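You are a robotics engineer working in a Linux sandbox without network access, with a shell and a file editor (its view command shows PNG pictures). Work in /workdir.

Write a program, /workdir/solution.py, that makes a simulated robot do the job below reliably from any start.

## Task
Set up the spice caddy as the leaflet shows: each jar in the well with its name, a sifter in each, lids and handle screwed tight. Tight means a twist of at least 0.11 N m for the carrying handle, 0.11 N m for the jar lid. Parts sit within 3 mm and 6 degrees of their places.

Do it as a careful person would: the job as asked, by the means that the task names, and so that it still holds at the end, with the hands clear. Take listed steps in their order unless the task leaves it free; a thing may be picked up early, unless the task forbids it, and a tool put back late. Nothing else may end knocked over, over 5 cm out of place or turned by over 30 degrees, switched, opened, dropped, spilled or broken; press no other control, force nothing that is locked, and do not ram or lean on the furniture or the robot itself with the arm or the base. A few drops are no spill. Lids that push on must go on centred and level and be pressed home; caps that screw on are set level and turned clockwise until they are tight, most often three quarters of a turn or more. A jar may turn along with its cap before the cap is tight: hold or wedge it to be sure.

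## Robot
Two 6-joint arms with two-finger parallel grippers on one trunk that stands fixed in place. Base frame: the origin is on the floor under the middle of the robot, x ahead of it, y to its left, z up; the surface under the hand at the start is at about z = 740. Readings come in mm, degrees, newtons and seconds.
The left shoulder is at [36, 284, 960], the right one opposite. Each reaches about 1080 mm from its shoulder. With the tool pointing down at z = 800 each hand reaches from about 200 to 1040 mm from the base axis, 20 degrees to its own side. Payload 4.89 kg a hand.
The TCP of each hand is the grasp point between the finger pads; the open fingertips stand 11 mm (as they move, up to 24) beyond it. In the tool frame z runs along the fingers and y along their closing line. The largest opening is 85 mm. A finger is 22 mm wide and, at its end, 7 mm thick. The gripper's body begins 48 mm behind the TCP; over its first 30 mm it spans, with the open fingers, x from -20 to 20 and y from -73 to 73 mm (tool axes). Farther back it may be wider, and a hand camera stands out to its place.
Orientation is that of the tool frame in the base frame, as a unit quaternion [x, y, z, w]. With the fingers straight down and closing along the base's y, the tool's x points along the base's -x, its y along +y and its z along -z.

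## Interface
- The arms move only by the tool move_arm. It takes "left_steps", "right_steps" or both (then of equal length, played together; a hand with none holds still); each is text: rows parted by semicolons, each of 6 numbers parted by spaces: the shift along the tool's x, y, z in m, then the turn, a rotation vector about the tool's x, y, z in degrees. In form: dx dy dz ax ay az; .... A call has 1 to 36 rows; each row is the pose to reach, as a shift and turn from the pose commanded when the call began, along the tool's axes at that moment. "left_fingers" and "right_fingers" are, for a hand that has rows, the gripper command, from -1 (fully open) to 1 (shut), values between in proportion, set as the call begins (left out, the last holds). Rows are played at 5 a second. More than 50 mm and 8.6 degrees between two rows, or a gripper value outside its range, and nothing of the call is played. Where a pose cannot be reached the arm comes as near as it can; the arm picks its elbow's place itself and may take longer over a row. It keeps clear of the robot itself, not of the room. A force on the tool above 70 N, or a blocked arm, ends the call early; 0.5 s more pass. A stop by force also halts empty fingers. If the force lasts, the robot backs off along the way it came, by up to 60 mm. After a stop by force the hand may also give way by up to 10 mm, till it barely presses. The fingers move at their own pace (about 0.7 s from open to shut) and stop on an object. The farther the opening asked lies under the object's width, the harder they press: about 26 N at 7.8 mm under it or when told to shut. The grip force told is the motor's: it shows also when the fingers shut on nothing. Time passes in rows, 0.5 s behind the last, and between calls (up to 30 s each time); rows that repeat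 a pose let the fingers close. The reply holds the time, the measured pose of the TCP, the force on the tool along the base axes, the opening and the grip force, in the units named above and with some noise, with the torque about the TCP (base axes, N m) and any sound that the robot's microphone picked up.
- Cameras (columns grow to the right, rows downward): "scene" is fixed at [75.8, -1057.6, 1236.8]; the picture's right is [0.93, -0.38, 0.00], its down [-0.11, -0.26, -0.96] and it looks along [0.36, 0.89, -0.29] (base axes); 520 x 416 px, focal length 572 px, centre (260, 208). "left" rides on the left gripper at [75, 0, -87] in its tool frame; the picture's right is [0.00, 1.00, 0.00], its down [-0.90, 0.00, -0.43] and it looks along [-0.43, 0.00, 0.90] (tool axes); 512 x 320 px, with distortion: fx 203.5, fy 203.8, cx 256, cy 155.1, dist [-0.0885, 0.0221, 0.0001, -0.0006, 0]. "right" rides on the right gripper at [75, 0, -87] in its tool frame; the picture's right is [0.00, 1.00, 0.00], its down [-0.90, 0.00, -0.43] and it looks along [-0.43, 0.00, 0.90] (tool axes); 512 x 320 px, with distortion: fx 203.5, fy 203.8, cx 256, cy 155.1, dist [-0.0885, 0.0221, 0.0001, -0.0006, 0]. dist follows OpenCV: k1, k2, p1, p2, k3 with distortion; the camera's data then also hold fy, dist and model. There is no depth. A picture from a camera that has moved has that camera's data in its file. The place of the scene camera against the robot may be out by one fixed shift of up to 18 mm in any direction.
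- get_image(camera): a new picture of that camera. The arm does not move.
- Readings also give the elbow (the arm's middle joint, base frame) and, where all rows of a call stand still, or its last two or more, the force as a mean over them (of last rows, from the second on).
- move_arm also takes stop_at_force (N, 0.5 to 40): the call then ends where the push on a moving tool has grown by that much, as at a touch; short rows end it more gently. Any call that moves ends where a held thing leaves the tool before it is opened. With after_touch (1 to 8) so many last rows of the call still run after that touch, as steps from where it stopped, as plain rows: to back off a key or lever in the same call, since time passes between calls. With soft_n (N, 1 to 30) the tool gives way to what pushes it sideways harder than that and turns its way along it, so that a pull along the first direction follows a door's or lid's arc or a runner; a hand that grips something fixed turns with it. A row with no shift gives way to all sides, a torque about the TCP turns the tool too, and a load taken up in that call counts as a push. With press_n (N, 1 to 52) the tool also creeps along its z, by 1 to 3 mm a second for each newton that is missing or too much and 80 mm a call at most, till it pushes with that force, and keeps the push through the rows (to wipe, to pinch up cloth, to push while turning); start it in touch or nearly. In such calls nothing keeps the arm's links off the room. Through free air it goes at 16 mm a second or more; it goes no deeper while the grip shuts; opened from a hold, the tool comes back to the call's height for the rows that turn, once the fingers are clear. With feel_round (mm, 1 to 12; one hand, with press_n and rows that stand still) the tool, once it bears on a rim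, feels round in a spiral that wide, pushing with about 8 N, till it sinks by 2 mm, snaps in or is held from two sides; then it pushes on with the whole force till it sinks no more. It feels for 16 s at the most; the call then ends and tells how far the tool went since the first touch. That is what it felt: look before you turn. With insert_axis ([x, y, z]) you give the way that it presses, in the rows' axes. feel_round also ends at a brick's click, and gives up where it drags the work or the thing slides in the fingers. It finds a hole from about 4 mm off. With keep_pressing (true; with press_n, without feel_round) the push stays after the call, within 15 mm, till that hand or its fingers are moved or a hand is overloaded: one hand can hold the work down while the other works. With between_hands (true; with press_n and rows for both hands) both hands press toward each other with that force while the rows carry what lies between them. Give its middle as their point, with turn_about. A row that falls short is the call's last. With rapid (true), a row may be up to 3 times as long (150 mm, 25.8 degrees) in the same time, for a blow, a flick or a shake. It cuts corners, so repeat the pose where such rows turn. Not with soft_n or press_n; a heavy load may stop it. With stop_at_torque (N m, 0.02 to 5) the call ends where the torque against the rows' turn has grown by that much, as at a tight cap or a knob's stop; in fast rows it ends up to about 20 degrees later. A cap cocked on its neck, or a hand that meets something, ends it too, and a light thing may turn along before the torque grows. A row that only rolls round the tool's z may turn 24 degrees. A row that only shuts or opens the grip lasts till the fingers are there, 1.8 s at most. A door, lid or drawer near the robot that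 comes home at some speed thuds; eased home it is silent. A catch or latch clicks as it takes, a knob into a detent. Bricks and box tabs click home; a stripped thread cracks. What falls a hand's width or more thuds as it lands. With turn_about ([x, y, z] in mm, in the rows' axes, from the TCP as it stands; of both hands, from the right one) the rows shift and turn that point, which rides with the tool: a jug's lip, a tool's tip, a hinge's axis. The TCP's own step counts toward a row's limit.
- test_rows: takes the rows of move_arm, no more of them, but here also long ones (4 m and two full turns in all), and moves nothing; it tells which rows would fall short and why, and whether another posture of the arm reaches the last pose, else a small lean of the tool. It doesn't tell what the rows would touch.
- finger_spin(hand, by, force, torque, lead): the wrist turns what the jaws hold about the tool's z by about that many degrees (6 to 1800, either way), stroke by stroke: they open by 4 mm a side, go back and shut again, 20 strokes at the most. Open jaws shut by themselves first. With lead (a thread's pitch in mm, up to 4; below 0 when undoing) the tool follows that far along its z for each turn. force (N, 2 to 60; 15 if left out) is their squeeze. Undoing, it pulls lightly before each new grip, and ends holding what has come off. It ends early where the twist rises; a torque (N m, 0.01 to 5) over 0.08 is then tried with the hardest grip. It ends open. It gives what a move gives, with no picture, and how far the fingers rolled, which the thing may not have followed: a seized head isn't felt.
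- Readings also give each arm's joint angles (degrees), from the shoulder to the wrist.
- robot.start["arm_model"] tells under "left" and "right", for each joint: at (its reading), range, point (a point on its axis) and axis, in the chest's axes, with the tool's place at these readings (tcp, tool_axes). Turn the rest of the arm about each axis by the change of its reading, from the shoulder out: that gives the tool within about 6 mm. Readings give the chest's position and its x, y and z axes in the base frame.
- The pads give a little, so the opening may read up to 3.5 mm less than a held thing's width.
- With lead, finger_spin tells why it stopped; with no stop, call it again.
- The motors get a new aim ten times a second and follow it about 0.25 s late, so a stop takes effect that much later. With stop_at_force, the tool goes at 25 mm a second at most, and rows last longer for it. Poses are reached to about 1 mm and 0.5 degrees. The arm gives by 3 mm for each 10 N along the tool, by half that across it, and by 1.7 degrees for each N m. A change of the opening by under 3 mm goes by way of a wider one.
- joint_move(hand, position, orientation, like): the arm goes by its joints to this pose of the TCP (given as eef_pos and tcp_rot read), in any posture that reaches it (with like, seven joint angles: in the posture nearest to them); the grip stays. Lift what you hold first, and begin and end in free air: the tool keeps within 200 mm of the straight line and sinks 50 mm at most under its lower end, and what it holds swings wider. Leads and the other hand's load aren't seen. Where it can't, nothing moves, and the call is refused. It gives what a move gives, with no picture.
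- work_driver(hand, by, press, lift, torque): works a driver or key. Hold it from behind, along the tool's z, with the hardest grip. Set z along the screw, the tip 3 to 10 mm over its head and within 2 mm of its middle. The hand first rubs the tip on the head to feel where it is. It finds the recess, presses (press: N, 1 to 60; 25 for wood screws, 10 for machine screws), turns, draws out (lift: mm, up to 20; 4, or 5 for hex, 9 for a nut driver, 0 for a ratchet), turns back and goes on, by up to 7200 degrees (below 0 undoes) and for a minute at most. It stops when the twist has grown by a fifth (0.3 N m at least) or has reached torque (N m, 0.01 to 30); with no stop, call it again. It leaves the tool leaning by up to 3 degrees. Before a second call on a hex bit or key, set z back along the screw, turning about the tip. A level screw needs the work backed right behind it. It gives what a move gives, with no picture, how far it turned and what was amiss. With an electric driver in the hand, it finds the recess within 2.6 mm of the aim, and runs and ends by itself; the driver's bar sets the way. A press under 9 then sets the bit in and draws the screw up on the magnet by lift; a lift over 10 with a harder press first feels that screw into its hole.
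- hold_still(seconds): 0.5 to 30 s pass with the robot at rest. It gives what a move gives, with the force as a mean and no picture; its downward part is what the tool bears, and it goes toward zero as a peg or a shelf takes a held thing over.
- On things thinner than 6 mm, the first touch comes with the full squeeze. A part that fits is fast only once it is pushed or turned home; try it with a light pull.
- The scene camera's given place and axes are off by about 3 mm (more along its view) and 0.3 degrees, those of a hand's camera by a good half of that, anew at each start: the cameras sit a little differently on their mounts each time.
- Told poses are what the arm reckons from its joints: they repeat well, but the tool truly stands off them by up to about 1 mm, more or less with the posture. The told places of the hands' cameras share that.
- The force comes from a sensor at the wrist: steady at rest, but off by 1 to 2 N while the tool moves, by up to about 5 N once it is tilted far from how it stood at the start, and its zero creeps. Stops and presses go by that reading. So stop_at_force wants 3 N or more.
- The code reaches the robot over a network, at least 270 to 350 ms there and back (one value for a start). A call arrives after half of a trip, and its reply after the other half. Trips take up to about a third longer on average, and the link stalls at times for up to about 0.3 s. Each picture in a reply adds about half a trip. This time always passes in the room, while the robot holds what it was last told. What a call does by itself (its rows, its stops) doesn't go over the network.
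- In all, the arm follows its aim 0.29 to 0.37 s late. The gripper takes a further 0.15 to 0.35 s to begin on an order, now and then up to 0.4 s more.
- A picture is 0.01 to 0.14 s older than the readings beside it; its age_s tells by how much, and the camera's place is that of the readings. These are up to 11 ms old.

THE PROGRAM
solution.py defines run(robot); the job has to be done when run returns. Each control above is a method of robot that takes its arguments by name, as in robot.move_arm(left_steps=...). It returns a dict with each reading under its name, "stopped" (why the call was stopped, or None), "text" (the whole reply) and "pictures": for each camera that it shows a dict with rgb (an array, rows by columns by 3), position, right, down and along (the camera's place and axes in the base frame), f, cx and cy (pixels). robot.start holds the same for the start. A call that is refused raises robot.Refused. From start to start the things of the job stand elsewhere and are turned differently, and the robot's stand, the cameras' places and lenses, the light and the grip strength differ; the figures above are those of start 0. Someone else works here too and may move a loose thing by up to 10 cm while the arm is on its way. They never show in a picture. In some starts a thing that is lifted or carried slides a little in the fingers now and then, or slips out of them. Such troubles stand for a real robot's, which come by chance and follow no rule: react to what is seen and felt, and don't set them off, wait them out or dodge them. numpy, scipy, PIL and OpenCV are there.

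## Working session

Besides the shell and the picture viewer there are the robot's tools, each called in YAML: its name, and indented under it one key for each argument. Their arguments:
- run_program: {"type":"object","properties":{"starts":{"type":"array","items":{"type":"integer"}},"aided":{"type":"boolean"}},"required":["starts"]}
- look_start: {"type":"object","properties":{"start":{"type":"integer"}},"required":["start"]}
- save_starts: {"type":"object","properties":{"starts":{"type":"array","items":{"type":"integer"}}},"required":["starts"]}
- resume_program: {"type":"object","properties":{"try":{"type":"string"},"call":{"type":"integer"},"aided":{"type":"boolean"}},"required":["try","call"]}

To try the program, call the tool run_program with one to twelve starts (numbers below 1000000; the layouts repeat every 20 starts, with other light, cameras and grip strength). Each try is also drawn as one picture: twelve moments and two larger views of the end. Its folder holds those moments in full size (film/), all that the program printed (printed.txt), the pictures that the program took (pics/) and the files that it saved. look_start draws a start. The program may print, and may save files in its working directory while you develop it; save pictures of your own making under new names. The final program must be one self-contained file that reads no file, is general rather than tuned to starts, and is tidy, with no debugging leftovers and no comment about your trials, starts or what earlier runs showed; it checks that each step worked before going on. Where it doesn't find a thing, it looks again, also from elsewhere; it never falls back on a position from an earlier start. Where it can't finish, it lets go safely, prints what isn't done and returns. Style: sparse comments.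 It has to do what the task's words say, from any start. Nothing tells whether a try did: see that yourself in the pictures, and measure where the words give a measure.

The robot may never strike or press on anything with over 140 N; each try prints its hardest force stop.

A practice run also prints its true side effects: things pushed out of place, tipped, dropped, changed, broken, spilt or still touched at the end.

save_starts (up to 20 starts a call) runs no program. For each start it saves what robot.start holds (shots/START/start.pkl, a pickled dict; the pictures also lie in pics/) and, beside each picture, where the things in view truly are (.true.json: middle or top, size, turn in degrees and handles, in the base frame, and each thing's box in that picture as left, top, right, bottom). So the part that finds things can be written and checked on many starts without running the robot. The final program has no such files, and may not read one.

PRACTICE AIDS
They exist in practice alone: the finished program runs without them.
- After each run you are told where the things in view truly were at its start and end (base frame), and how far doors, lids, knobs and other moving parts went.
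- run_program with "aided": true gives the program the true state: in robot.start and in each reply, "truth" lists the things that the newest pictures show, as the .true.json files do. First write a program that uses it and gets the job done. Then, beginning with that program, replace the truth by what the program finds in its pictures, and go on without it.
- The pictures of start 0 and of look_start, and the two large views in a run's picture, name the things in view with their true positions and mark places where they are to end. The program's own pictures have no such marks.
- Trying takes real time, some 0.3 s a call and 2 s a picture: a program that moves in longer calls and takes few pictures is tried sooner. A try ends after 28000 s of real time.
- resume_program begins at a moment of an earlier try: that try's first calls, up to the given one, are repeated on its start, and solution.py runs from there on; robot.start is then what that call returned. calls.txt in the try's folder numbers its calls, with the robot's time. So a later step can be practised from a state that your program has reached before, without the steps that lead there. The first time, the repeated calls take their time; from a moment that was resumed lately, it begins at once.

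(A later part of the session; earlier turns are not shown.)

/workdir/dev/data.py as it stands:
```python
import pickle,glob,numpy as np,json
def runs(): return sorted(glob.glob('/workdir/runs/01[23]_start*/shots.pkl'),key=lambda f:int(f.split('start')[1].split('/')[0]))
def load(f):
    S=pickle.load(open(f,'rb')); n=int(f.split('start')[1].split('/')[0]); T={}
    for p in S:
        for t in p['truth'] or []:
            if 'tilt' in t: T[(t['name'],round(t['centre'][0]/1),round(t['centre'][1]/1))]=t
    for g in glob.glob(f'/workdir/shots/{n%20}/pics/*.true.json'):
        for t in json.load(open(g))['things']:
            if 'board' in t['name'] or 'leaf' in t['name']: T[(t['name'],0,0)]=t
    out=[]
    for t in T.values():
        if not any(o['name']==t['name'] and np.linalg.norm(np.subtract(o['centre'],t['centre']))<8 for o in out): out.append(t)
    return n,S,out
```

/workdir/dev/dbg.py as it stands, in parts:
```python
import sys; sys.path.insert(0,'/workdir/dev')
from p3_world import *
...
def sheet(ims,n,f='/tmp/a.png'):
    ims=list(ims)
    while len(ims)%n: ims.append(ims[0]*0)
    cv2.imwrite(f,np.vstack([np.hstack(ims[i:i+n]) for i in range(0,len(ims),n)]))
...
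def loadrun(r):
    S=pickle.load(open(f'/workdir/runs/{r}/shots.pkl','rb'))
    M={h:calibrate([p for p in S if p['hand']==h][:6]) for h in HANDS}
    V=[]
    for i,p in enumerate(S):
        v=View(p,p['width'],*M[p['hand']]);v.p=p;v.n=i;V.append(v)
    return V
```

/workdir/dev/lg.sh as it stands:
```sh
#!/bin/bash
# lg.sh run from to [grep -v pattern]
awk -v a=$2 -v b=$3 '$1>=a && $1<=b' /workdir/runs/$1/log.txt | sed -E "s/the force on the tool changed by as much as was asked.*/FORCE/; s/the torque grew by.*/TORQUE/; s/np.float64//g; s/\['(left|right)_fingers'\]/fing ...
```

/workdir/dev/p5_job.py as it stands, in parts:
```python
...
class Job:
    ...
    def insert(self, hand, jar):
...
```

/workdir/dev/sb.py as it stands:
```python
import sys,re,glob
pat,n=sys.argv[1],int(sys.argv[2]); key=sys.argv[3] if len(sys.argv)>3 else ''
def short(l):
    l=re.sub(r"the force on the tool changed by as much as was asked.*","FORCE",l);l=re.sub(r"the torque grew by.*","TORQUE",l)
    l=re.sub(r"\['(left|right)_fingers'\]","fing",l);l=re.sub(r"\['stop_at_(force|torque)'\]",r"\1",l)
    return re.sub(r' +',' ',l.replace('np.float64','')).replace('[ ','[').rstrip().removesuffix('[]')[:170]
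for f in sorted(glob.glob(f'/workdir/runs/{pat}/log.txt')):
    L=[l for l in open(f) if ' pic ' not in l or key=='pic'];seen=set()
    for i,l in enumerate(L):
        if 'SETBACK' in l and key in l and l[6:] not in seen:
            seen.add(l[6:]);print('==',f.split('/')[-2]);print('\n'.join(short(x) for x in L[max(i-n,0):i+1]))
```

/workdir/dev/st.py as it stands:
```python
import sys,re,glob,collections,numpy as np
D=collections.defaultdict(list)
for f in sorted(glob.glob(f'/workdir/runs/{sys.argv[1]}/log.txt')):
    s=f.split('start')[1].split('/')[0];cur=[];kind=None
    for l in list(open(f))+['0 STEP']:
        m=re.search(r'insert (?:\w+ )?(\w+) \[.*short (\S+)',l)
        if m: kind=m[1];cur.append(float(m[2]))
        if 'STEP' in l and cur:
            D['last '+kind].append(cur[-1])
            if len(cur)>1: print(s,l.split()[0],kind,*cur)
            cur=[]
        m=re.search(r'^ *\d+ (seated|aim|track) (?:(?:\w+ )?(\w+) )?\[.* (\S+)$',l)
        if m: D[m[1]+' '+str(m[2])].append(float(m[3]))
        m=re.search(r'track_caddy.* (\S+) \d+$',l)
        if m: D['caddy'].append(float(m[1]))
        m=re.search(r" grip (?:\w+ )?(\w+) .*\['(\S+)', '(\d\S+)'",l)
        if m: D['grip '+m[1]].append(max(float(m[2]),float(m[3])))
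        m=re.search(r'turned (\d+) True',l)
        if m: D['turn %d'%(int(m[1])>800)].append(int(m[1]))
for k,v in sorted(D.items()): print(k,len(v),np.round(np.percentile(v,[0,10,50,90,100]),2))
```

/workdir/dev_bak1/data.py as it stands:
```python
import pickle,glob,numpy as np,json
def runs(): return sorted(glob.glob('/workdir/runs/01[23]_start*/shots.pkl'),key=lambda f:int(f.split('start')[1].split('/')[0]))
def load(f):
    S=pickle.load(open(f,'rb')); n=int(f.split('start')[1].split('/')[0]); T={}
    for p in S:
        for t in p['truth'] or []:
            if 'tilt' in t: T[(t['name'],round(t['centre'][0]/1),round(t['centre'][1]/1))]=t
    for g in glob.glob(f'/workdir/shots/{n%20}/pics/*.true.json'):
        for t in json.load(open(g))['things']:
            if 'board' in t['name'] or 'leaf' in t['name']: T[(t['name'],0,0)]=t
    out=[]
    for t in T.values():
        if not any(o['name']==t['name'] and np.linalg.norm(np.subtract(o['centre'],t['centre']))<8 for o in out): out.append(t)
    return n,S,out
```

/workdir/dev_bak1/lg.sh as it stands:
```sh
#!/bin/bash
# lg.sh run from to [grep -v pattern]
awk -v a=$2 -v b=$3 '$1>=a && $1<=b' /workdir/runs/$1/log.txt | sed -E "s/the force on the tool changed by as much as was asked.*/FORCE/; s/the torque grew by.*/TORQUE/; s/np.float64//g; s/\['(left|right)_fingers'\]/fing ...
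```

run_program:
  starts: [0,1,2,3,4,7,8,12,14,15,16,17]
  aided: true

```text
start 0: the program ran to its end; ended at 236 s after 127 calls; force stops 0; side effects: none; picture: runs/019_start0/film.png
truly, at the start (base frame, mm): spice caddy middle [575.0, 75.0, 775.0], turned -90.0 degrees; paprika jar middle [703.0, -18.0, 802.0], turned -177.0 degrees; sifter insert middle [534.0, 460.0, 747.0], turned -118.0 degrees; chives jar middle [630.0, -195.0, 802.0], turned 62.0 degrees; sifter insert middle [625.0, 463.0, 747.0], turned 75.0 degrees; garlic jar middle [740.0, 50.0, 802.0], turned 24.0 degrees; sifter insert middle [468.0, 325.0, 747.0], turned 82.0 degrees; pepper jar middle [661.0, 265.0, 802.0], turned 59.0 degrees; sifter insert middle [714.0, 398.0, 759.0], turned -11.0 degrees; carrying handle middle [717.0, -117.0, 827.0], turned -3.0 degrees; jar lid middle [477.0, 3.0, 758.0], turned -168.0 degrees; jar lid middle [723.0, -210.0, 764.0], turned -110.0 degrees; jar lid middle [653.0, -300.0, 759.0], turned 31.0 degrees; jar lid middle [486.0, -67.0, 761.0], turned -16.0 degrees; short walnut board middle [635.0, 75.0, 752.0], turned -90.0 degrees; spice caddy leaflet middle [907.0, 126.0, 873.0], turned -88.0 degrees
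truly, at the end (base frame, mm): spice caddy middle [575.0, 75.0, 775.0], turned -90.0 degrees; paprika jar middle [575.0, 201.0, 812.0], turned 90.0 degrees; sifter insert middle [534.0, 460.0, 747.0], turned -118.0 degrees; chives jar middle [575.0, 127.0, 812.0], turned 90.0 degrees; sifter insert middle [625.0, 463.0, 747.0], turned 75.0 degrees; garlic jar middle [721.0, 54.0, 802.0], turned 60.0 degrees; sifter insert middle [468.0, 325.0, 747.0], turned 82.0 degrees; pepper jar middle [574.0, -51.0, 812.0], turned 180.0 degrees; sifter insert middle [714.0, 398.0, 759.0], turned -11.0 degrees; carrying handle middle [603.0, 38.0, 863.0], turned 0.0 degrees; jar lid middle [477.0, 3.0, 758.0], turned -168.0 degrees; jar lid middle [723.0, -210.0, 764.0], turned -110.0 degrees; jar lid middle [653.0, -300.0, 759.0], turned 31.0 degrees; jar lid middle [486.0, -67.0, 761.0], turned -16.0 degrees; short walnut board middle [635.0, 75.0, 752.0], turned -90.0 degrees

start 1: the program ran to its end; ended at 590 s after 284 calls; force stops 0; side effects: none; picture: runs/019_start1/film.png
truly, at the start (base frame, mm): spice caddy middle [625.0, 75.0, 775.0], turned -90.0 degrees; paprika jar middle [657.0, 367.0, 802.0], turned -167.0 degrees; sifter insert middle [703.0, 427.0, 759.0], turned -101.0 degrees; chives jar middle [635.0, -131.0, 802.0], turned -127.0 degrees; sifter insert middle [770.0, 382.0, 759.0], turned -50.0 degrees; garlic jar middle [598.0, 287.0, 802.0], turned 18.0 degrees; sifter insert middle [614.0, 475.0, 747.0], turned 50.0 degrees; pepper jar middle [475.0, 44.0, 762.0], turned 168.0 degrees; sifter insert middle [790.0, 142.0, 759.0], turned 33.0 degrees; carrying handle middle [880.0, -191.0, 815.0], turned -66.0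 degrees; jar lid middle [587.0, -308.0, 752.0], turned 135.0 degrees; jar lid middle [559.0, -197.0, 764.0], turned 178.0 degrees; jar lid middle [697.0, -298.0, 760.0], turned -147.0 degrees; jar lid middle [809.0, -94.0, 764.0], turned -97.0 degrees; short walnut board middle [685.0, 75.0, 752.0], turned -90.0 degrees; spice caddy leaflet middle [962.0, 71.0, 873.0], turned -90.0 degrees
truly, at the end (base frame, mm): spice caddy middle [625.0, 75.0, 775.0], turned -90.0 degrees; paprika jar middle [626.0, 201.0, 812.0], turned 180.0 degrees; sifter insert middle [848.0, 222.0, 747.0], turned 111.0 degrees; chives jar middle [626.0, 127.0, 812.0], turned 90.0 degrees; garlic jar middle [625.0, 24.0, 812.0], turned 90.0 degrees; pepper jar middle [625.0, -50.0, 812.0], turned -90.0 degrees; carrying handle middle [625.0, 75.0, 863.0], turned -68.0 degrees; jar lid middle [625.0, 24.0, 865.0], turned -58.0 degrees; jar lid middle [597.0, -115.0, 764.0], turned 168.0 degrees; jar lid middle [621.0, -55.0, 873.0], turned -32.0 degrees; jar lid middle [781.0, -57.0, 764.0], turned -55.0 degrees; short walnut board middle [685.0, 75.0, 752.0], turned -90.0 degrees

start 2: the program ran to its end; ended at 570 s after 296 calls; force stops 0; side effects: caddy lid1 on the floor; picture: runs/019_start2/film.png
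truly, at the start (base frame, mm): spice caddy middle [516.0, 30.0, 771.0], turned 19.0 degrees; paprika jar middle [780.0, 245.0, 802.0], turned 50.0 degrees; sifter insert middle [530.0, 340.0, 750.0], turned 159.0 degrees; chives jar middle [792.0, -184.0, 802.0], turned 164.0 degrees; sifter insert middle [608.0, 290.0, 759.0], turned 91.0 degrees; garlic jar middle [805.0, 171.0, 802.0], turned 1.0 degrees; sifter insert middle [756.0, 383.0, 759.0], turned -165.0 degrees; pepper jar middle [745.0, 70.0, 802.0], turned -90.0 degrees; sifter insert middle [626.0, 406.0, 747.0], turned -161.0 degrees; carrying handle middle [764.0, -5.0, 827.0], turned 109.0 degrees; jar lid middle [510.0, -259.0, 752.0], turned -130.0 degrees; jar lid middle [846.0, -255.0, 758.0], turned 23.0 degrees; jar lid middle [673.0, -366.0, 752.0], turned -2.0 degrees; jar lid middle [618.0, -299.0, 764.0], turned 26.0 degrees; short walnut board middle [685.0, 25.0, 752.0], turned -90.0 degrees
truly, at the end (base frame, mm): spice caddy middle [516.0, 31.0, 771.0], turned 19.0 degrees; paprika jar middle [395.0, -11.0, 802.0], turned 19.0 degrees; sifter insert middle [614.0, 144.0, 766.0], turned 46.0 degrees; chives jar middle [465.0, 14.0, 805.0], turned -161.0 degrees; sifter insert middle [392.0, -12.0, 853.0], turned 20.0 degrees; garlic jar middle [562.0, 47.0, 810.0], turned -71.0 degrees; sifter insert middle [462.0, 14.0, 856.0], turned -170.0 degrees; pepper jar middle [632.0, 72.0, 813.0], turned -161.0 degrees; sifter insert middle [590.0, 150.0, 759.0], turned -31.0 degrees; carrying handle middle [511.0, 31.0, 859.0], turned -161.0 degrees; jar lid middle [501.0, -114.0, 763.0], turned 125.0 degrees; jar lid middle [370.0, -135.0, 752.0], turned 3.0 degrees; jar lid middle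 [488.0, -157.0, 752.0], turned 42.0 degrees; short walnut board middle [685.0, 25.0, 752.0], turned -90.0 degrees

start 3: the program ran to its end; ended at 313 s after 153 calls; force stops 0; side effects: none; picture: runs/019_start3/film.png
truly, at the start (base frame, mm): spice caddy middle [544.0, -36.0, 772.0], turned 175.0 degrees; paprika jar middle [771.0, 183.0, 802.0], turned -9.0 degrees; sifter insert middle [750.0, 285.0, 759.0], turned 26.0 degrees; chives jar middle [806.0, -146.0, 802.0], turned -105.0 degrees; sifter insert middle [581.0, 297.0, 759.0], turned -179.0 degrees; garlic jar middle [579.0, 117.0, 802.0], turned 75.0 degrees; sifter insert middle [511.0, 122.0, 747.0], turned 160.0 degrees; pepper jar middle [625.0, -144.0, 802.0], turned -127.0 degrees; sifter insert middle [616.0, 357.0, 747.0], turned -114.0 degrees; carrying handle middle [515.0, -164.0, 815.0], turned -64.0 degrees; jar lid middle [668.0, -410.0, 752.0], turned 27.0 degrees; jar lid middle [705.0, -177.0, 764.0], turned -166.0 degrees; jar lid middle [513.0, -255.0, 752.0], turned -35.0 degrees; jar lid middle [525.0, -335.0, 758.0], turned -105.0 degrees; short walnut board middle [685.0, -25.0, 752.0], turned -90.0 degrees
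truly, at the end (base frame, mm): spice caddy middle [544.0, -36.0, 772.0], turned 174.0 degrees; paprika jar middle [666.0, -48.0, 816.0], turned -96.0 degrees; sifter insert middle [750.0, 285.0, 759.0], turned 26.0 degrees; chives jar middle [586.0, -40.0, 823.0], turned 84.0 degrees; sifter insert middle [581.0, 297.0, 759.0], turned -179.0 degrees; garlic jar middle [490.0, -31.0, 806.0], turned 84.0 degrees; sifter insert middle [511.0, 122.0, 747.0], turned 160.0 degrees; pepper jar middle [416.0, -24.0, 802.0], turned -96.0 degrees; sifter insert middle [616.0, 357.0, 747.0], turned -114.0 degrees; carrying handle middle [539.0, -36.0, 860.0], turned 3.0 degrees; jar lid middle [668.0, -410.0, 752.0], turned 27.0 degrees; jar lid middle [706.0, -177.0, 764.0], turned -166.0 degrees; jar lid middle [513.0, -255.0, 752.0], turned -35.0 degrees; jar lid middle [525.0, -335.0, 758.0], turned -105.0 degrees; short walnut board middle [686.0, -25.0, 752.0], turned -90.0 degrees

start 4: the program ran to its end; ended at 219 s after 112 calls; force stops 0; side effects: none; picture: runs/019_start4/film.png
truly, at the start (base frame, mm): spice caddy middle [597.0, -18.0, 773.0], turned -123.0 degrees; paprika jar middle [821.0, -46.0, 802.0], turned 95.0 degrees; sifter insert middle [738.0, 203.0, 759.0], turned -171.0 degrees; chives jar middle [849.0, -389.0, 802.0], turned 45.0 degrees; sifter insert middle [803.0, 210.0, 759.0], turned 115.0 degrees; garlic jar middle [780.0, 99.0, 802.0], turned -91.0 degrees; sifter insert middle [583.0, 210.0, 759.0], turned -31.0 degrees; pepper jar middle [692.0, 296.0, 802.0], turned -143.0 degrees; sifter insert middle [606.0, 298.0, 759.0], turned -33.0 degrees; carrying handle middle [761.0, -351.0, 827.0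], turned -118.0 degrees; jar lid middle [678.0, -419.0, 752.0], turned -110.0 degrees; jar lid middle [610.0, -321.0, 764.0], turned 103.0 degrees; jar lid middle [546.0, -231.0, 752.0], turned 19.0 degrees; jar lid middle [748.0, -275.0, 764.0], turned 32.0 degrees; short walnut board middle [718.0, -36.0, 752.0], turned -91.0 degrees
truly, at the end (base frame, mm): spice caddy middle [597.0, -18.0, 773.0], turned -123.0 degrees; paprika jar middle [663.0, 88.0, 813.0], turned 57.0 degrees; sifter insert middle [738.0, 203.0, 759.0], turned -171.0 degrees; chives jar middle [630.0, -3.0, 837.0], turned 57.0 degrees; sifter insert middle [803.0, 210.0, 759.0], turned 115.0 degrees; garlic jar middle [569.0, -23.0, 815.0], turned -126.0 degrees; sifter insert middle [583.0, 210.0, 759.0], turned -31.0 degrees; pepper jar middle [527.0, -124.0, 807.0], turned 147.0 degrees; sifter insert middle [606.0, 298.0, 759.0], turned -33.0 degrees; carrying handle middle [527.0, 22.0, 777.0], turned -98.0 degrees; jar lid middle [678.0, -419.0, 752.0], turned -110.0 degrees; jar lid middle [610.0, -321.0, 764.0], turned 103.0 degrees; jar lid middle [546.0, -231.0, 752.0], turned 19.0 degrees; jar lid middle [748.0, -275.0, 764.0], turned 32.0 degrees; short walnut board middle [718.0, -36.0, 752.0], turned -91.0 degrees

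start 7: the program ran to its end; ended at 411 s after 191 calls; force stops 0; side effects: none; picture: runs/019_start7/film.png
truly, at the start (base frame, mm): spice caddy middle [540.0, 51.0, 772.0], turned -146.0 degrees; paprika jar middle [922.0, -220.0, 762.0], turned -163.0 degrees; sifter insert middle [520.0, 232.0, 747.0], turned -145.0 degrees; chives jar middle [805.0, 98.0, 802.0], turned 117.0 degrees; sifter insert middle [677.0, 282.0, 759.0], turned 79.0 degrees; garlic jar middle [636.0, 500.0, 762.0], turned -90.0 degrees; sifter insert middle [533.0, 417.0, 753.0], turned -119.0 degrees; pepper jar middle [620.0, 273.0, 802.0], turned -178.0 degrees; sifter insert middle [536.0, 307.0, 754.0], turned 96.0 degrees; carrying handle middle [551.0, -110.0, 827.0], turned 111.0 degrees; jar lid middle [709.0, -301.0, 759.0], turned 80.0 degrees; jar lid middle [601.0, -175.0, 764.0], turned 159.0 degrees; jar lid middle [766.0, -226.0, 764.0], turned 144.0 degrees; jar lid middle [639.0, -251.0, 764.0], turned -174.0 degrees; short walnut board middle [685.0, 75.0, 752.0], turned -90.0 degrees; spice caddy leaflet middle [961.0, 28.0, 873.0], turned -90.0 degrees
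truly, at the end (base frame, mm): spice caddy middle [540.0, 52.0, 772.0], turned -147.0 degrees; paprika jar middle [607.0, 212.0, 774.0], turned 113.0 degrees; sifter insert middle [520.0, 232.0, 747.0], turned -145.0 degrees; chives jar middle [572.0, 79.0, 824.0], turned -58.0 degrees; sifter insert middle [677.0, 283.0, 759.0], turned 79.0 degrees; garlic jar middle [751.0, 377.0, 774.0], turned -1.0 degrees; sifter insert middle [533.0, 418.0, 753.0], turned -119.0 degrees; pepper jar middle [384.0, 45.0, 780.0], turned -52.0 degrees; sifter insert middle [536.0, 308.0, 753.0], turned 98.0 degrees; carrying handle middle [534.0, 52.0, 860.0], turned -141.0 degrees; jar lid middle [710.0, -301.0, 759.0], turned 79.0 degrees; jar lid middle [601.0, -174.0, 764.0], turned 159.0 degrees; jar lid middle [766.0, -225.0, 764.0], turned 144.0 degrees; jar lid middle [639.0, -250.0, 764.0], turned -174.0 degrees; short walnut board middle [685.0, 76.0, 752.0], turned -90.0 degrees

start 8: the program ran to its end; ended at 682 s after 325 calls; force stops 0; side effects: caddy lid0 on the floor; caddy lid1 on the floor; picture: runs/019_start8/film.png
truly, at the start (base frame, mm): spice caddy middle [675.0, -25.0, 775.0], turned -90.0 degrees; paprika jar middle [723.0, -304.0, 802.0], turned 31.0 degrees; sifter insert middle [568.0, -39.0, 747.0], turned -72.0 degrees; chives jar middle [764.0, -231.0, 802.0], turned 32.0 degrees; sifter insert middle [789.0, 328.0, 759.0], turned -129.0 degrees; garlic jar middle [507.0, 252.0, 762.0], turned -80.0 degrees; sifter insert middle [862.0, -20.0, 759.0], turned 161.0 degrees; pepper jar middle [821.0, 211.0, 802.0], turned -40.0 degrees; sifter insert middle [575.0, 165.0, 747.0], turned 20.0 degrees; carrying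 handle middle [511.0, -139.0, 753.0], turned 94.0 degrees; jar lid middle [588.0, -354.0, 762.0], turned 141.0 degrees; jar lid middle [587.0, -212.0, 761.0], turned -4.0 degrees; jar lid middle [870.0, -363.0, 764.0], turned -120.0 degrees; jar lid middle [736.0, -380.0, 764.0], turned -127.0 degrees; short walnut board middle [735.0, -25.0, 752.0], turned -90.0 degrees
truly, at the end (base frame, mm): spice caddy middle [675.0, -25.0, 775.0], turned -90.0 degrees; paprika jar middle [675.0, 101.0, 812.0], turned 0.0 degrees; sifter insert middle [725.0, 305.0, 759.0], turned 107.0 degrees; chives jar middle [675.0, 26.0, 812.0], turned -90.0 degrees; sifter insert middle [675.0, 27.0, 863.0], turned 157.0 degrees; garlic jar middle [676.0, -77.0, 812.0], turned 0.0 degrees; sifter insert middle [895.0, 57.0, 747.0], turned -84.0 degrees; pepper jar middle [675.0, -150.0, 812.0], turned 0.0 degrees; sifter insert middle [677.0, -77.0, 863.0], turned 90.0 degrees; carrying handle middle [675.0, -25.0, 863.0], turned 28.0 degrees; jar lid middle [1065.0, 371.0, 752.0], turned 137.0 degrees; jar lid middle [675.0, 34.0, 873.0], turned 179.0 degrees; short walnut board middle [735.0, -25.0, 752.0], turned -90.0 degrees

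start 12: the program ran to its end; ended at 690 s after 348 calls; force stops 0; side effects: none; picture: runs/019_start12/film.png
truly, at the start (base frame, mm): spice caddy middle [521.0, 104.0, 771.0], turned -138.0 degrees; paprika jar middle [548.0, 294.0, 802.0], turned 152.0 degrees; sifter insert middle [679.0, 428.0, 759.0], turned 146.0 degrees; chives jar middle [927.0, -173.0, 762.0], turned 161.0 degrees; sifter insert middle [620.0, 496.0, 753.0], turned 167.0 degrees; garlic jar middle [765.0, 411.0, 802.0], turned -136.0 degrees; sifter insert middle [678.0, 272.0, 759.0], turned 7.0 degrees; pepper jar middle [788.0, 155.0, 802.0], turned 150.0 degrees; sifter insert middle [763.0, 494.0, 754.0], turned -48.0 degrees; carrying handle middle [672.0, -74.0, 827.0], turned 159.0 degrees; jar lid middle [570.0, -74.0, 764.0], turned 115.0 degrees; jar lid middle [666.0, -156.0, 764.0], turned 107.0 degrees; jar lid middle [746.0, -249.0, 759.0], turned -132.0 degrees; jar lid middle [518.0, -188.0, 752.0], turned 165.0 degrees; short walnut board middle [685.0, 125.0, 752.0], turned -90.0 degrees; spice caddy leaflet middle [949.0, 142.0, 873.0], turned -93.0 degrees
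truly, at the end (base frame, mm): spice caddy middle [520.0, 104.0, 771.0], turned -138.0 degrees; paprika jar middle [498.0, 362.0, 762.0], turned -152.0 degrees; sifter insert middle [478.0, 68.0, 856.0], turned 152.0 degrees; chives jar middle [556.0, 139.0, 810.0], turned -47.0 degrees; sifter insert middle [371.0, -36.0, 747.0], turned 111.0 degrees; garlic jar middle [480.0, 68.0, 805.0], turned -138.0 degrees; pepper jar middle [426.0, 19.0, 802.0], turned 133.0 degrees; sifter insert middle [740.0, 426.0, 759.0], turned 48.0 degrees; carrying handle middle [515.0, 104.0, 859.0], turned 97.0 degrees; jar lid middle [563.0, -363.0, 752.0], turned 88.0 degrees; jar lid middle [563.0, -34.0, 764.0], turned 112.0 degrees; jar lid middle [562.0, -29.0, 788.0], turned -46.0 degrees; jar lid middle [553.0, 139.0, 862.0], turned 38.0 degrees; short walnut board middle [685.0, 125.0, 752.0], turned -90.0 degrees; red napkin middle [529.0, -619.0, 759.0], its own corners [[579.0, -684.0, 741.0], [593.0, -566.0, 742.0], [506.0, -495.0, 741.0], [470.0, -743.0, 741.0]], 32% lying open

start 14: the program ran to its end; ended at 636 s after 305 calls; force stops 0; side effects: none; picture: runs/019_start14/film.png
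truly, at the start (base frame, mm): spice caddy middle [489.0, 66.0, 772.0], turned -156.0 degrees; paprika jar middle [703.0, -88.0, 802.0], turned 88.0 degrees; sifter insert middle [533.0, 212.0, 759.0], turned -80.0 degrees; chives jar middle [516.0, -211.0, 802.0], turned 7.0 degrees; sifter insert middle [570.0, 362.0, 759.0], turned 135.0 degrees; garlic jar middle [750.0, 185.0, 802.0], turned 70.0 degrees; sifter insert middle [712.0, 348.0, 759.0], turned -156.0 degrees; pepper jar middle [619.0, -101.0, 802.0], turned 165.0 degrees; sifter insert middle [496.0, 275.0, 759.0], turned -71.0 degrees; carrying handle middle [787.0, -241.0, 815.0], turned -11.0 degrees; jar lid middle [730.0, -316.0, 764.0], turned 164.0 degrees; jar lid middle [481.0, -102.0, 759.0], turned 145.0 degrees; jar lid middle [484.0, -277.0, 760.0], turned -165.0 degrees; jar lid middle [637.0, -323.0, 764.0], turned -170.0 degrees; short walnut board middle [635.0, 25.0, 752.0], turned -90.0 degrees; spice caddy leaflet middle [901.0, 46.0, 873.0], turned -91.0 degrees
truly, at the end (base frame, mm): spice caddy middle [488.0, 67.0, 772.0], turned -157.0 degrees; paprika jar middle [601.0, 118.0, 815.0], turned -157.0 degrees; sifter insert middle [368.0, 17.0, 853.0], turned -131.0 degrees; chives jar middle [516.0, -211.0, 802.0], turned 7.0 degrees; sifter insert middle [465.0, 159.0, 747.0], turned -3.0 degrees; garlic jar middle [439.0, 47.0, 806.0], turned 114.0 degrees; pepper jar middle [371.0, 18.0, 802.0], turned -66.0 degrees; sifter insert middle [598.0, 117.0, 866.0], turned -135.0 degrees; carrying handle middle [483.0, 67.0, 860.0], turned 96.0 degrees; jar lid middle [534.0, 87.0, 791.0], turned -9.0 degrees; jar lid middle [473.0, -11.0, 752.0], turned -1.0 degrees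; jar lid middle [547.0, -31.0, 764.0], turned -64.0 degrees; jar lid middle [445.0, -45.0, 752.0], turned -80.0 degrees; short walnut board middle [635.0, 25.0, 752.0], turned -90.0 degrees

start 15: the program ran to its end; ended at 314 s after 157 calls; force stops 0; side effects: none; picture: runs/019_start15/film.png
truly, at the start (base frame, mm): spice caddy middle [602.0, 46.0, 773.0], turned -117.0 degrees; paprika jar middle [855.0, -14.0, 802.0], turned -45.0 degrees; sifter insert middle [744.0, 395.0, 753.0], turned 66.0 degrees; chives jar middle [846.0, -174.0, 802.0], turned -93.0 degrees; sifter insert middle [614.0, 364.0, 759.0], turned 123.0 degrees; garlic jar middle [637.0, 264.0, 802.0], turned -163.0 degrees; sifter insert middle [569.0, 284.0, 747.0], turned -152.0 degrees; pepper jar middle [822.0, 158.0, 802.0], turned -103.0 degrees; sifter insert middle [770.0, 334.0, 759.0], turned -117.0 degrees; carrying handle middle [743.0, -243.0, 827.0], turned -104.0 degrees; jar lid middle [773.0, -3.0, 764.0], turned 119.0 degrees; jar lid middle [687.0, -369.0, 752.0], turned -125.0 degrees; jar lid middle [659.0, -181.0, 764.0], turned 0.0 degrees; jar lid middle [920.0, -245.0, 752.0], turned -31.0 degrees; short walnut board middle [735.0, 25.0, 752.0], turned -90.0 degrees
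truly, at the end (base frame, mm): spice caddy middle [602.0, 47.0, 773.0], turned -117.0 degrees; paprika jar middle [760.0, 126.0, 774.0], turned 178.0 degrees; sifter insert middle [745.0, 396.0, 753.0], turned 67.0 degrees; chives jar middle [622.0, 93.0, 812.0], turned 153.0 degrees; sifter insert middle [614.0, 364.0, 759.0], turned 123.0 degrees; garlic jar middle [574.0, 1.0, 807.0], turned -117.0 degrees; sifter insert middle [569.0, 284.0, 747.0], turned -152.0 degrees; pepper jar middle [541.0, -65.0, 804.0], turned -117.0 degrees; sifter insert middle [770.0, 334.0, 759.0], turned -117.0 degrees; carrying handle middle [594.0, 47.0, 861.0], turned -136.0 degrees; jar lid middle [773.0, -3.0, 764.0], turned 120.0 degrees; jar lid middle [687.0, -369.0, 752.0], turned -125.0 degrees; jar lid middle [659.0, -181.0, 764.0], turned 0.0 degrees; jar lid middle [920.0, -245.0, 752.0], turned -31.0 degrees; short walnut board middle [735.0, 25.0, 752.0], turned -90.0 degrees

start 16: the program ran to its end; ended at 599 s after 302 calls; force stops 0; side effects: none; picture: runs/019_start16/film.png
truly, at the start (base frame, mm): spice caddy middle [475.0, 30.0, 771.0], turned 176.0 degrees; paprika jar middle [737.0, 90.0, 802.0], turned 79.0 degrees; sifter insert middle [695.0, 237.0, 759.0], turned 91.0 degrees; chives jar middle [546.0, -412.0, 790.0], turned 89.0 degrees; sifter insert middle [500.0, 214.0, 759.0], turned -115.0 degrees; garlic jar middle [701.0, 153.0, 802.0], turned -96.0 degrees; sifter insert middle [499.0, 344.0, 754.0], turned -132.0 degrees; pepper jar middle [461.0, -109.0, 790.0], turned 41.0 degrees; sifter insert middle [558.0, 125.0, 759.0], turned 34.0 degrees; carrying handle middle [816.0, -283.0, 815.0], turned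 60.0 degrees; jar lid middle [571.0, -308.0, 764.0], turned 171.0 degrees; jar lid middle [696.0, -358.0, 764.0], turned 134.0 degrees; jar lid middle [699.0, -15.0, 764.0], turned 52.0 degrees; jar lid middle [608.0, -133.0, 764.0], turned 107.0 degrees; short walnut board middle [635.0, -25.0, 752.0], turned -90.0 degrees
truly, at the end (base frame, mm): spice caddy middle [475.0, 29.0, 771.0], turned 176.0 degrees; paprika jar middle [598.0, 21.0, 814.0], turned -4.0 degrees; sifter insert middle [595.0, 21.0, 865.0], turned -3.0 degrees; chives jar middle [524.0, 26.0, 811.0], turned -94.0 degrees; sifter insert middle [445.0, -32.0, 747.0], turned 10.0 degrees; garlic jar middle [420.0, 32.0, 805.0], turned -3.0 degrees; sifter insert middle [350.0, 114.0, 747.0], turned 171.0 degrees; pepper jar middle [348.0, 38.0, 801.0], turned 86.0 degrees; sifter insert middle [520.0, 26.0, 861.0], turned -85.0 degrees; carrying handle middle [470.0, 29.0, 859.0], turned 140.0 degrees; jar lid middle [488.0, 24.0, 864.0], turned -125.0 degrees; jar lid middle [556.0, 35.0, 861.0], turned -68.0 degrees; jar lid middle [711.0, -667.0, 762.0], turned -79.0 degrees; short walnut board middle [635.0, -25.0, 752.0], turned -90.0 degrees

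start 17: the program ran to its end; ended at 565 s after 279 calls; force stops 0; side effects: none; picture: runs/019_start17/film.png
truly, at the start (base frame, mm): spice caddy middle [552.0, 147.0, 775.0], turned -96.0 degrees; paprika jar middle [793.0, 155.0, 802.0], turned 127.0 degrees; sifter insert middle [650.0, 517.0, 747.0], turned 55.0 degrees; chives jar middle [669.0, 75.0, 802.0], turned -17.0 degrees; sifter insert middle [683.0, 323.0, 759.0], turned 3.0 degrees; garlic jar middle [694.0, 222.0, 802.0], turned -173.0 degrees; sifter insert middle [808.0, 286.0, 759.0], turned 130.0 degrees; pepper jar middle [778.0, 384.0, 802.0], turned 50.0 degrees; sifter insert middle [585.0, 501.0, 750.0], turned -79.0 degrees; carrying handle middle [653.0, 146.0, 827.0], turned 73.0 degrees; jar lid middle [654.0, -29.0, 764.0], turned -79.0 degrees; jar lid middle [762.0, -188.0, 764.0], turned 78.0 degrees; jar lid middle [787.0, -102.0, 764.0], turned -142.0 degrees; jar lid middle [599.0, -147.0, 764.0], turned 57.0 degrees; short walnut board middle [685.0, 125.0, 752.0], turned -90.0 degrees
truly, at the end (base frame, mm): spice caddy middle [547.0, 148.0, 775.0], turned -96.0 degrees; paprika jar middle [553.0, 272.0, 815.0], turned 173.0 degrees; sifter insert middle [533.0, 198.0, 862.0], turned -82.0 degrees; chives jar middle [544.0, 199.0, 812.0], turned 174.0 degrees; sifter insert middle [684.0, 323.0, 759.0], turned 3.0 degrees; garlic jar middle [533.0, 96.0, 809.0], turned -96.0 degrees; sifter insert middle [513.0, 22.0, 856.0], turned 123.0 degrees; pepper jar middle [525.0, 22.0, 807.0], turned -6.0 degrees; sifter insert middle [382.0, 60.0, 747.0], turned -82.0 degrees; carrying handle middle [528.0, 147.0, 861.0], turned 31.0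 degrees; jar lid middle [456.0, 187.0, 752.0], turned -5.0 degrees; jar lid middle [443.0, -13.0, 752.0], turned -2.0 degrees; jar lid middle [450.0, 236.0, 752.0], turned -34.0 degrees; jar lid middle [330.0, 54.0, 752.0], turned 113.0 degrees; short walnut board middle [685.0, 125.0, 752.0], turned -90.0 degrees; red napkin middle [529.0, -619.0, 759.0], its own corners [[579.0, -684.0, 741.0], [593.0, -566.0, 742.0], [506.0, -495.0, 741.0], [470.0, -743.0, 741.0]], 32% lying open
```

```bash
cd /workdir; for f in runs/019*; do echo "== ${f#*_}"; grep -hE "DROP|SETBACK|rocked" $f/log.txt | sed -E 's/ +/ /g; s/\[ /[/g; s/\.[0-9]([] ,])/\1/g; s/DROP //' | awk '/rocked/{printf "(%s %s)",$3,$4;next}{print}'; done; python3 dev/st.py '019*' | cut -c1-200
```

```text
== start0
 63 handle 4 from [38 28 229] to [38 27 75] ([603, 38, 863], 0)
 91 paprika jar 4 from [-126 0 217] to [-124 -0 24] ([575, 201, 812], 0)
 126 pepper jar 1 from [126 0 143] to [127 -1 24] ([574, -51, 812], 0)
 160 chives jar 1 from [-52 0 143] to [-44 2 36] ([578, 121, 824], 11)
 172 SETBACK the place of the garlic jar cannot be reached
 198 SETBACK the place of the garlic jar cannot be reached
== start1
 417 sifter 4 from [-144 23 125] to [-147 220 -38] ([848, 222, 747], 0)
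 442 sifter 4 from [-198 56 118] to [-159 63 -27] ([691, 235, 759], 0)
 482 lid 2 from [73 33 167] to [131 155 -23] ([781, -57, 764], 0)
 507 lid 4 from [192 -29 133] to [191 -28 -24] ([597, -115, 764], 0)
 538 lid 0 from [52 0 190] to [52 -1 77] ([625, 24, 865], 0)
 566 lid 0 from [126 0 190] to [131 -5 85] ([621, -55, 873], 26)
== start12
(0 -0.0)(-1 -0.2)(0 -0.6)(-0 -0.1) 334 SETBACK the paprika jar slipped out of the fingers
 386 SETBACK the paprika jar slipped out of the fingers
 401 SETBACK the sifter was not gripped squarely
(-1 -0.1)(1 -0.5) 522 sifter 3 from [123 2 224] to [205 0 -29] ([371, -36, 747], 180)
 540 SETBACK the sifter slipped out of the fingers
 541 SETBACK min() iterable argument is empty
 585 lid 4 from [-29 30 197] to [283 371 -36] ([563, -363, 752], 180)
 610 lid 6 from [57 135 153] to [62 129 -22] ([563, -35, 764], 0)
 641 lid 1 from [-52 0 197] to [-50 -2 77] ([553, 139, 862], 3)
 668 lid 6 from [60 141 163] to [58 125 1] ([562, -29, 788], 0)
== start14
(-1 0.0)(-0 -0.3) 203 SETBACK the chives jar cannot be reached
 206 SETBACK the chives jar cannot be reached
(-0 0.7)(-2 2.0)(-1 0.2)(-6 1.1) 336 SETBACK the sifter does not sit in its place
(-6 0.9)(-6 0.5) 376 SETBACK the sifter does not go in
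 417 sifter 3 from [29 -66 138] to [-12 -95 -35] ([465, 159, 747], 0)
 444 sifter 0 from [-126 0 151] to [-46 -5 -18] ([530, 90, 768], 3)
 477 lid 4 from [100 93 172] to [86 84 -28] ([446, -45, 752], 0)
 490 SETBACK the lid was not gripped squarely
 529 lid 0 from [-52 0 190] to [-48 -4 10] ([531, 90, 797], 33)
 566 lid 6 from [133 125 164] to [-12 111 -23] ([547, -31, 764], 0)
 612 lid 0 from [-52 0 190] to [47 63 -30] ([473, -11, 752], 180)
== start15
(-1 -0.2) 189 paprika jar 2 from [-127 3 156] to [-142 102 -28] ([760, 126, 774], 90)
 221 pepper jar 0 from [126 0 118] to [126 0 23] ([541, -65, 804], 6)
 258 chives jar 0 from [-52 -0 118] to [-52 1 21] ([624, 93, 811], 4)
 291 garlic jar 0 from [52 0 118] to [52 -0 22] ([574, 1, 807], 6)
== start16
(-0 -0.2)(0 -0.5)(-1 0.2)(1 -0.8)(1 -0.4)(-0 1.2)(0 0.5) 381 sifter 0 from [52 0 151] to [25 64 -33] ([445, -32, 747], 0)
 433 sifter 4 from [110 -90 129] to [129 -74 -28] ([350, 114, 747], 0)
 464 lid 0 from [-126 -0 190] to [-86 -8 73] ([555, 33, 861], 120)
 497 lid 0 from [-52 0 190] to [-20 5 80] ([488, 24, 864], 95)
 534 lid 4 from [-131 34 161] to [-284 679 -31] ([711, -667, 762], 90)
 576 lid 2 from [-69 2 181] to [347 149 -694] ([158, -92, 68], 90)
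== start17
 257 SETBACK the pepper jar does not sit in its place
 267 SETBACK the pepper jar cannot be reached
(0 -0.5)(-1 0.4)(1 -0.1) 411 sifter 0 from [52 -0 151] to [-188 107 -58] ([684, 323, 759], 0)
 411 SETBACK min() iterable argument is empty
 411 SETBACK min() iterable argument is empty
 444 lid 1 from [-52 2 201] to [-31 -97 -14] ([459, 190, 752], 180)
 476 lid 0 from [126 -0 190] to [117 -206 14] ([330, 54, 752], 180)
 516 lid 0 from [-52 -0 190] to [-76 -111 -13] ([450, 236, 752], 180)
 542 lid 1 from [138 19 181] to [172 -89 -9] ([443, -13, 752], 180)
== start2
(-1 -0.1)(-0 -0.1)(-1 -0.2)(-0 0.2)(0 -1.4)(0 -0.2)(-0 0.2) 353 SETBACK the sifter was not gripped squarely
 384 sifter 4 from [79 44 139] to [110 84 -27] ([592, 146, 759], 180)
 409 sifter 3 from [122 64 132] to [131 75 -20] ([614, 144, 766], 40)
 447 lid 1 from [-118 -21 182] to [-82 -155 -30] ([488, -144, 752], 180)
 478 lid 3 from [-61 -62 162] to [-60 -131 -20] ([501, -114, 763], 144)
 514 lid 2 from [-113 -35 179] to [-191 -107 -26] ([370, -135, 752], 180)
 546 SETBACK the right arm was stopped (out of reach)
 546 SETBACK min() iterable argument is empty
== start3
(-2 -0.2) 189 paprika jar 0 from [-126 0 118] to [-125 2 24] ([669, -48, 812], 1)
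 223 pepper jar 0 from [126 0 118] to [128 1 19] ([416, -24, 802], 3)
 259 chives jar 2 from [-53 -0 166] to [-44 1 36] ([588, -40, 822], 12)
 289 garlic jar 1 from [51 -0 142] to [54 1 22] ([490, -31, 806], 3)
== start4
 66 handle 0 from [-0 0 182] to [12 -75 -4] ([526, 13, 778], 109)
 93 paprika jar 2 from [-127 1 162] to [-136 10 41] ([677, 91, 831], 17)
 128 pepper jar 0 from [126 -0 118] to [125 1 24] ([528, -124, 807], 3)
 162 chives jar 6 from [-43 26 229] to [-31 21 49] ([629, -3, 837], 3)
 194 garlic jar 4 from [49 3 209] to [18 -18 30] ([569, -23, 815], 76)
== start7
(-1 -0.4) 282 paprika jar 3 from [-127 -0 177] to [-143 -96 -14] ([607, 212, 774], 90)
 322 pepper jar 0 from [126 -0 118] to [133 -80 -0] ([385, 44, 781], 120)
 356 chives jar 0 from [-52 -0 118] to [-41 -6 38] ([571, 79, 824], 17)
 384 SETBACK the garlic jar slipped out of the fingers
 385 SETBACK2 the left arm was stopped (stopped in row 3 (left hand): the held thing left the tool; the commanded pose is now the measured one)
 385 SETBACK min() iterable argument is empty
== start8
 491 sifter 2 from [98 32 136] to [-82 218 -40] ([895, 57, 747], 0)
 504 SETBACK the sifter was not gripped squarely
 539 SETBACK the right arm was stopped (out of reach)
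 572 SETBACK the right arm was stopped (out of reach)
 605 SETBACK the right arm was stopped (out of reach)
 641 lid 1 from [65 -10 178] to [-240 -280 -774] ([396, 211, 12], 180)
 659 SETBACK the lid slipped out of the fingers
 660 SETBACK min() iterable argument is empty
 660 SETBACK min() iterable argument is empty
 660 SETBACK min() iterable argument is empty
1 0 sifter -0.5 -1.0 -1.6 1.2 -0.9 -0.9 -1.7
12 0 sifter 0.0 21.4 -1.6 0.2 -0.0 -1.8 1.2
14 0 sifter -1.2 -0.4 -0.3 -1.7 -1.1 -5.9 -6.0 -6.0
16 0 sifter -0.1 23.3 0.4 -1.2 1.2 1.0 -0.0 0.2
17 0 sifter -1.7 -0.9 -0.4 -0.8 0.1 -1.4 1.2
2 0 sifter -1.1 -0.9 -1.5 -0.3 0.9 0.5 -0.4
8 0 sifter -0.5 -0.7 -1.3 -0.3 -0.3 -0.5 -0.6
caddy 167 [0.16 0.55 0.64 0.76 0.83]
grip handle 12 [0.52 0.53 0.62 0.77 0.79]
grip jar 43 [0.18 0.41 0.53 0.63 0.69]
grip sifter 25 [0.14 0.24 1.17 1.48 1.53]
last handle 3 [-2.   -1.92 -1.6  -1.52 -1.5 ]
last sifter 7 [-6.   -3.42 -0.4   1.2   1.2 ]
seated handle 20 [0.45 0.52 0.62 0.76 0.84]
seated jar 26 [0.11 0.57 0.65 0.72 0.78]
seated sifter 14 [0.04 0.5  0.67 0.94 1.03]
track handle 13 [0.21 0.24 0.32 0.43 0.48]
track jar 56 [-0.01  0.14  0.22  0.32  0.38]
track lid 30 [0.   0.26 0.38 0.48 0.5 ]
track sifter 38 [-0.02  0.08  0.42  0.46  0.49]
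turn 1 20 [1080. 1080. 1081. 1082. 1082.]
```

```bash
cd /workdir; python3 dev/sb.py '019*' 7 "slipped" | cut -c1-190; python3 dev/sb.py '019_start7' 3 "SETBACK2"; grep -h "left the tool" runs/01[456]*/log.txt | cut -c1-170
```

```text
== 019_start12
 323 left fing [550.0 292.9 923.2] F [0.8 -0.2 0.0] Tz 0.010 w 70.0 0.1 
 323 track paprika jar [0.1 0.1 -0.0] 0.23
 323 TRUE pick paprika jar [548.0, 294.0, 802.0] err [1.5 -0.7 0.0] tilt 0.0/0 yaw -28.7/152
 328 left force [548.6 293.9 844.9] F [1.1 -0.6 -0.1] Tz -0.010 w 70.0 0.0 
 330 left fing [548.4 293.8 844.0] F [0.8 0.0 0.2] Tz 0.000 w 44.0 33.8 
 332 plan_place paprika jar clear 13.6
 334 left [] [607.1 187.9 906.7] F [0.6 -0.1 -0.1] Tz 0.010 w 0.0 27.5 ['stopped in row 7 (left hand): the held thing left the tool; the commanded pose is now the measure
 334 SETBACK the paprika jar slipped out of the fingers
== 019_start12
 528 track sifter [-0.7 1.6 -0.1] 0.31
 528 TRUE pick sifter [763.0, 495.0, 753.0] err [0.7 -1.5 0.7] tilt 36.2/39 yaw 0.3/-49
 532 left force [763.1 495.8 777.5] F [0.6 -0.3 0.3] Tz 0.010 w 60.8 0.1 
 534 left fing [763.1 495.8 777.6] F [0.4 0.1 0.0] Tz -0.010 w 34.4 33.7 
 537 grip sifter [-4.0 -0.2 3.0] [-0.0 0.0 -0.0] ['0.25', '0.10', '0.10'] 0
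 537 TRUE held sifter [763.0, 495.0, 798.0] err [1.0 2.2 -2.2] tilt 36.5/39 yaw 90.4/-50
 540 left [] [761.9 441.4 910.0] F [1.1 -0.3 -0.2] Tz 0.040 w 0.0 27.0 ['heard: thud', 'stopped in row 7 (left hand): the held thing left the tool; the commanded pose is 
 540 SETBACK the sifter slipped out of the fingers
== 019_start7
 361 track garlic jar [0.3 0.4 0.0] 0.14
 361 TRUE pick garlic jar [636.0, 500.0, 762.0] err [-0.8 -0.3 -0.0] tilt 90.0/90 yaw -109.1/-90
 365 left force [635.5 503.6 773.2] F [-0.2 0.4 1.0] Tz 0.020 w 70.5 0.0 
 368 left fing [635.5 503.6 773.1] F [-1.2 0.3 1.1] Tz 0.010 w 43.9 29.4 
 371 grip garlic jar [1.3 0.0 -0.1] [0.0 0.8 -0.0] ['0.15', '0.18'] 163
 371 TRUE held garlic jar [635.0, 504.0, 775.0] err [-0.3 -5.4 31.8] tilt 90.7/74 yaw -80.0/92
 384 left [] [739.2 374.3 819.4] F [-1.3 -0.7 3.2] Tz 0.000 w 0.0 19.6 ['stopped in row 14 (left hand): the held thing left the tool; the commanded pose is now the measur
 384 SETBACK the garlic jar slipped out of the fingers
== 019_start8
 646 right fing [546.6 -354.8 833.3] F [-0.2 0.6 -0.7] Tz -0.030 w 70.4 0.1 
 646 track lid [-0.2 -0.9 -0.8] 0.36
 646 TRUE pick lid [588.0, -354.0, 761.0] err [-0.4 -1.5 0.3] tilt 28.2/30 yaw -0.2/141
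 650 right force [580.6 -354.9 776.0] F [-0.6 0.4 -0.4] Tz -0.020 w 70.4 0.1 
 653 right fing [580.1 -354.4 775.9] F [-0.3 0.3 -0.7] Tz -0.010 w 44.4 40.7 
 654 plan_place lid clear 13.4
 659 right [] [596.9 -266.9 998.0] F [-0.6 1.2 -1.2] Tz -0.050 w 0.0 33.1 ['heard: thud, thud, thud', 'stopped in row 14 (right hand): the held thing left the tool; the c
 659 SETBACK the lid slipped out of the fingers
== 019_start7
 384 left [] [739.2 374.3 819.4] F [-1.3 -0.7 3.2] Tz 0.000 w 0.0 19.6 ['stopped in row 14 (left hand): the held thing left the tool; the commanded pose is now the measur
 384 SETBACK the garlic jar slipped out of the fingers
 385 left [] [739.5 375.3 824.1] F [-0.2 1.0 0.1] Tz 0.010 w 0.0 23.2 ['stopped in row 3 (left hand): the held thing left the tool; the commanded pose is now the measured
 385 SETBACK2 the left arm was stopped (stopped in row 3 (left hand): the held thing left the tool; the commanded pose is now the measured one)
  204     right [] [ 590.9   44.1 1063.6] F [ 0.6 -1.0 -0.6] Tz 0.030 w 0.0 18.6 ['heard: thud', 'stopped in row 13 (right hand): the held thing left the tool; the comman
  390     right [] [ 579.2 -185.1  892.8] F [ 0.3  0.3 -1.1] Tz -0.010 w 0.0 20.3 ['stopped in row 4 (right hand): the held thing left the tool; the commanded pose is now
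  395     left [] [674.5  70.2 919.2] F [-0.1  0.8  0.4] Tz -0.020 w 0.0 31.6 ['heard: thud', 'stopped in row 14 (left hand): the held thing left the tool; the commanded 
  388     right [] [ 676.4 -152.2  905.2] F [-0.3  0.0  0.8] Tz 0.010 w 0.0 32.1 ['heard: thud', 'stopped in row 11 (right hand): the held thing left the tool; the comman
```

```bash
cd /workdir; dev/lg.sh 019_start12 334 402 "pic" 230; dev/lg.sh 019_start7 356 385 "xx" 150; cat > /tmp/v.py <<'E'
import sys; sys.path.insert(0,"/workdir/dev")
from dbg import *
ims=[]
for a in sys.argv[1:]:
    r,ns=a.split(':');S=pickle.load(open(f'/workdir/runs/{r}/shots.pkl','rb'))
    for n in ns.split(','):
        im=(255*(S[int(n)]['rgb'][...,::-1]/255)**.7).astype(np.uint8).copy();cv2.putText(im,f'{r} {n}',(2,12),0,.45,(0,255,255),1);ims.append(im)
sheet(ims,min(len(ims),3))
E
```

```text
 334 left [] [607.1 187.9 906.7] F [0.6 -0.1 -0.1] Tz 0.010 w 0.0 27.5 ['7 : the held thing left the tool; the commanded pose is now the measured one']
 334 SETBACK the paprika jar slipped out of the fingers
 357 find_caddy [520.6 102.0 783.6] 0.61 7683
 357 found [('caddy', [521, 102, 784], 3), ('paprika jar', [502, 354, 762], 90), ('sifter', [680, 427, 759], 0), ('sifter', [679, 271, 759], 0), ('sifter', [621, 494, 754], 31), ('sifter', [764, 492, 754], 36), ('lid', [666, -157,
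 377 left fing [471.7 411.6 829.8] F [-1.6 0.4 1.1] Tz 0.150 w 70.4 0.1 
 377 track paprika jar [-0.9 1.1 -0.7] 0.22
 381 left force [495.8 363.7 774.5] F [-1.1 0.0 0.6] Tz 0.100 w 70.4 0.1 
 383 left fing [495.6 363.7 774.5] F [-1.0 0.2 0.7] Tz 0.070 w 44.0 33.5 
 386 left [] [491.4 373.7 814.9] F [-1.2 0.2 0.3] Tz 0.100 w 0.0 26.4 ['2 : the held thing left the tool; the commanded pose is now the measured one']
 386 SETBACK the paprika jar slipped out of the fingers
 394 left fing [680.1 427.4 838.9] F [0.4 -0.1 -0.5] Tz -0.010 w 61.6 0.1 
 394 track sifter [-0.1 0.9 0.0] 0.46
 397 left force [679.6 428.7 782.8] F [0.7 -0.4 0.2] Tz -0.010 w 61.6 0.1 
 399 left fing [679.6 428.6 782.8] F [0.3 -0.1 0.0] Tz -0.010 w 0.0 27.8 
 401 left fing [679.6 428.6 782.8] F [0.4 0.1 0.2] Tz -0.010 w 60.8 0.1 
 401 SETBACK the sifter was not gripped squarely
 356 left fing [601.8 9.1 1028.4] F [-0.9 0.6 0.3] Tz 0.000 w 85.0 0.1 
 356 pic 42 left
 356 DROP chives jar 0 from [-52.0 -0.0 118.3] to [-41.4 -6.2 38.1] ([571.0, 79.0, 824.0], 17)
 356 plan_pick garlic jar left 50 70.0 tilt 90
 361 left fing [634.3 502.9 854.6] F [0.1 0.6 0.1] Tz 0.020 w 70.5 0.1 
 361 pic 43 left
 361 track garlic jar [0.3 0.4 0.0] 0.14
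 361 TRUE pick garlic jar [636.0, 500.0, 762.0] err [-0.8 -0.3 -0.0] tilt 90.0/90 yaw -109.1/-90
 365 left force [635.5 503.6 773.2] F [-0.2 0.4 1.0] Tz 0.020 w 70.5 0.0 
 368 left fing [635.5 503.6 773.1] F [-1.2 0.3 1.1] Tz 0.010 w 43.9 29.4 
 371 pic 44 left
 371 grip garlic jar [1.3 0.0 -0.1] [0.0 0.8 -0.0] ['0.15', '0.18'] 163
 371 TRUE held garlic jar [635.0, 504.0, 775.0] err [-0.3 -5.4 31.8] tilt 90.7/74 yaw -80.0/92
 384 left [] [739.2 374.3 819.4] F [-1.3 -0.7 3.2] Tz 0.000 w 0.0 19.6 ['14 : the held thing left the tool; the commanded pose is now the measured one
 384 SETBACK the garlic jar slipped out of the fingers
 385 left [] [739.5 375.3 824.1] F [-0.2 1.0 0.1] Tz 0.010 w 0.0 23.2 ['3 : the held thing left the tool; the commanded pose is now the measured one']
 385 SETBACK2 the left arm was stopped (3 : the held thing left the tool; the commanded pose is now the measured one)
 385 SETBACK min() iterable argument is empty
```

```bash
cd /workdir; dev/lg.sh 019_start12 357 402 "fing|force" 200 | grep -E "pic |plan|TRUE"; python3 /tmp/v.py 019_start7:43,44 019_start12:$(dev/lg.sh 019_start12 370 402 | awk '$2=="pic"{printf "%s,",$3}' | sed 's/,$//')
```

```text
 357 pic 48 left
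 357 pic 49 right
 357 plan_pick paprika jar left -46 70.0 tilt 90
 377 pic 50 left
 377 TRUE pick paprika jar [501.0, 355.0, 762.0] err [0.0 -0.1 -0.6] tilt 90.4/90 yaw -24.9/-153
 388 plan_pick sifter left -62 61.0 tilt 0
 394 pic 51 left
 394 TRUE pick sifter [679.0, 428.0, 759.0] err [1.4 -0.3 -0.0] tilt 0.0/0 yaw 0.0/146
 402 plan_pick sifter left -62 61.0 tilt 0
```

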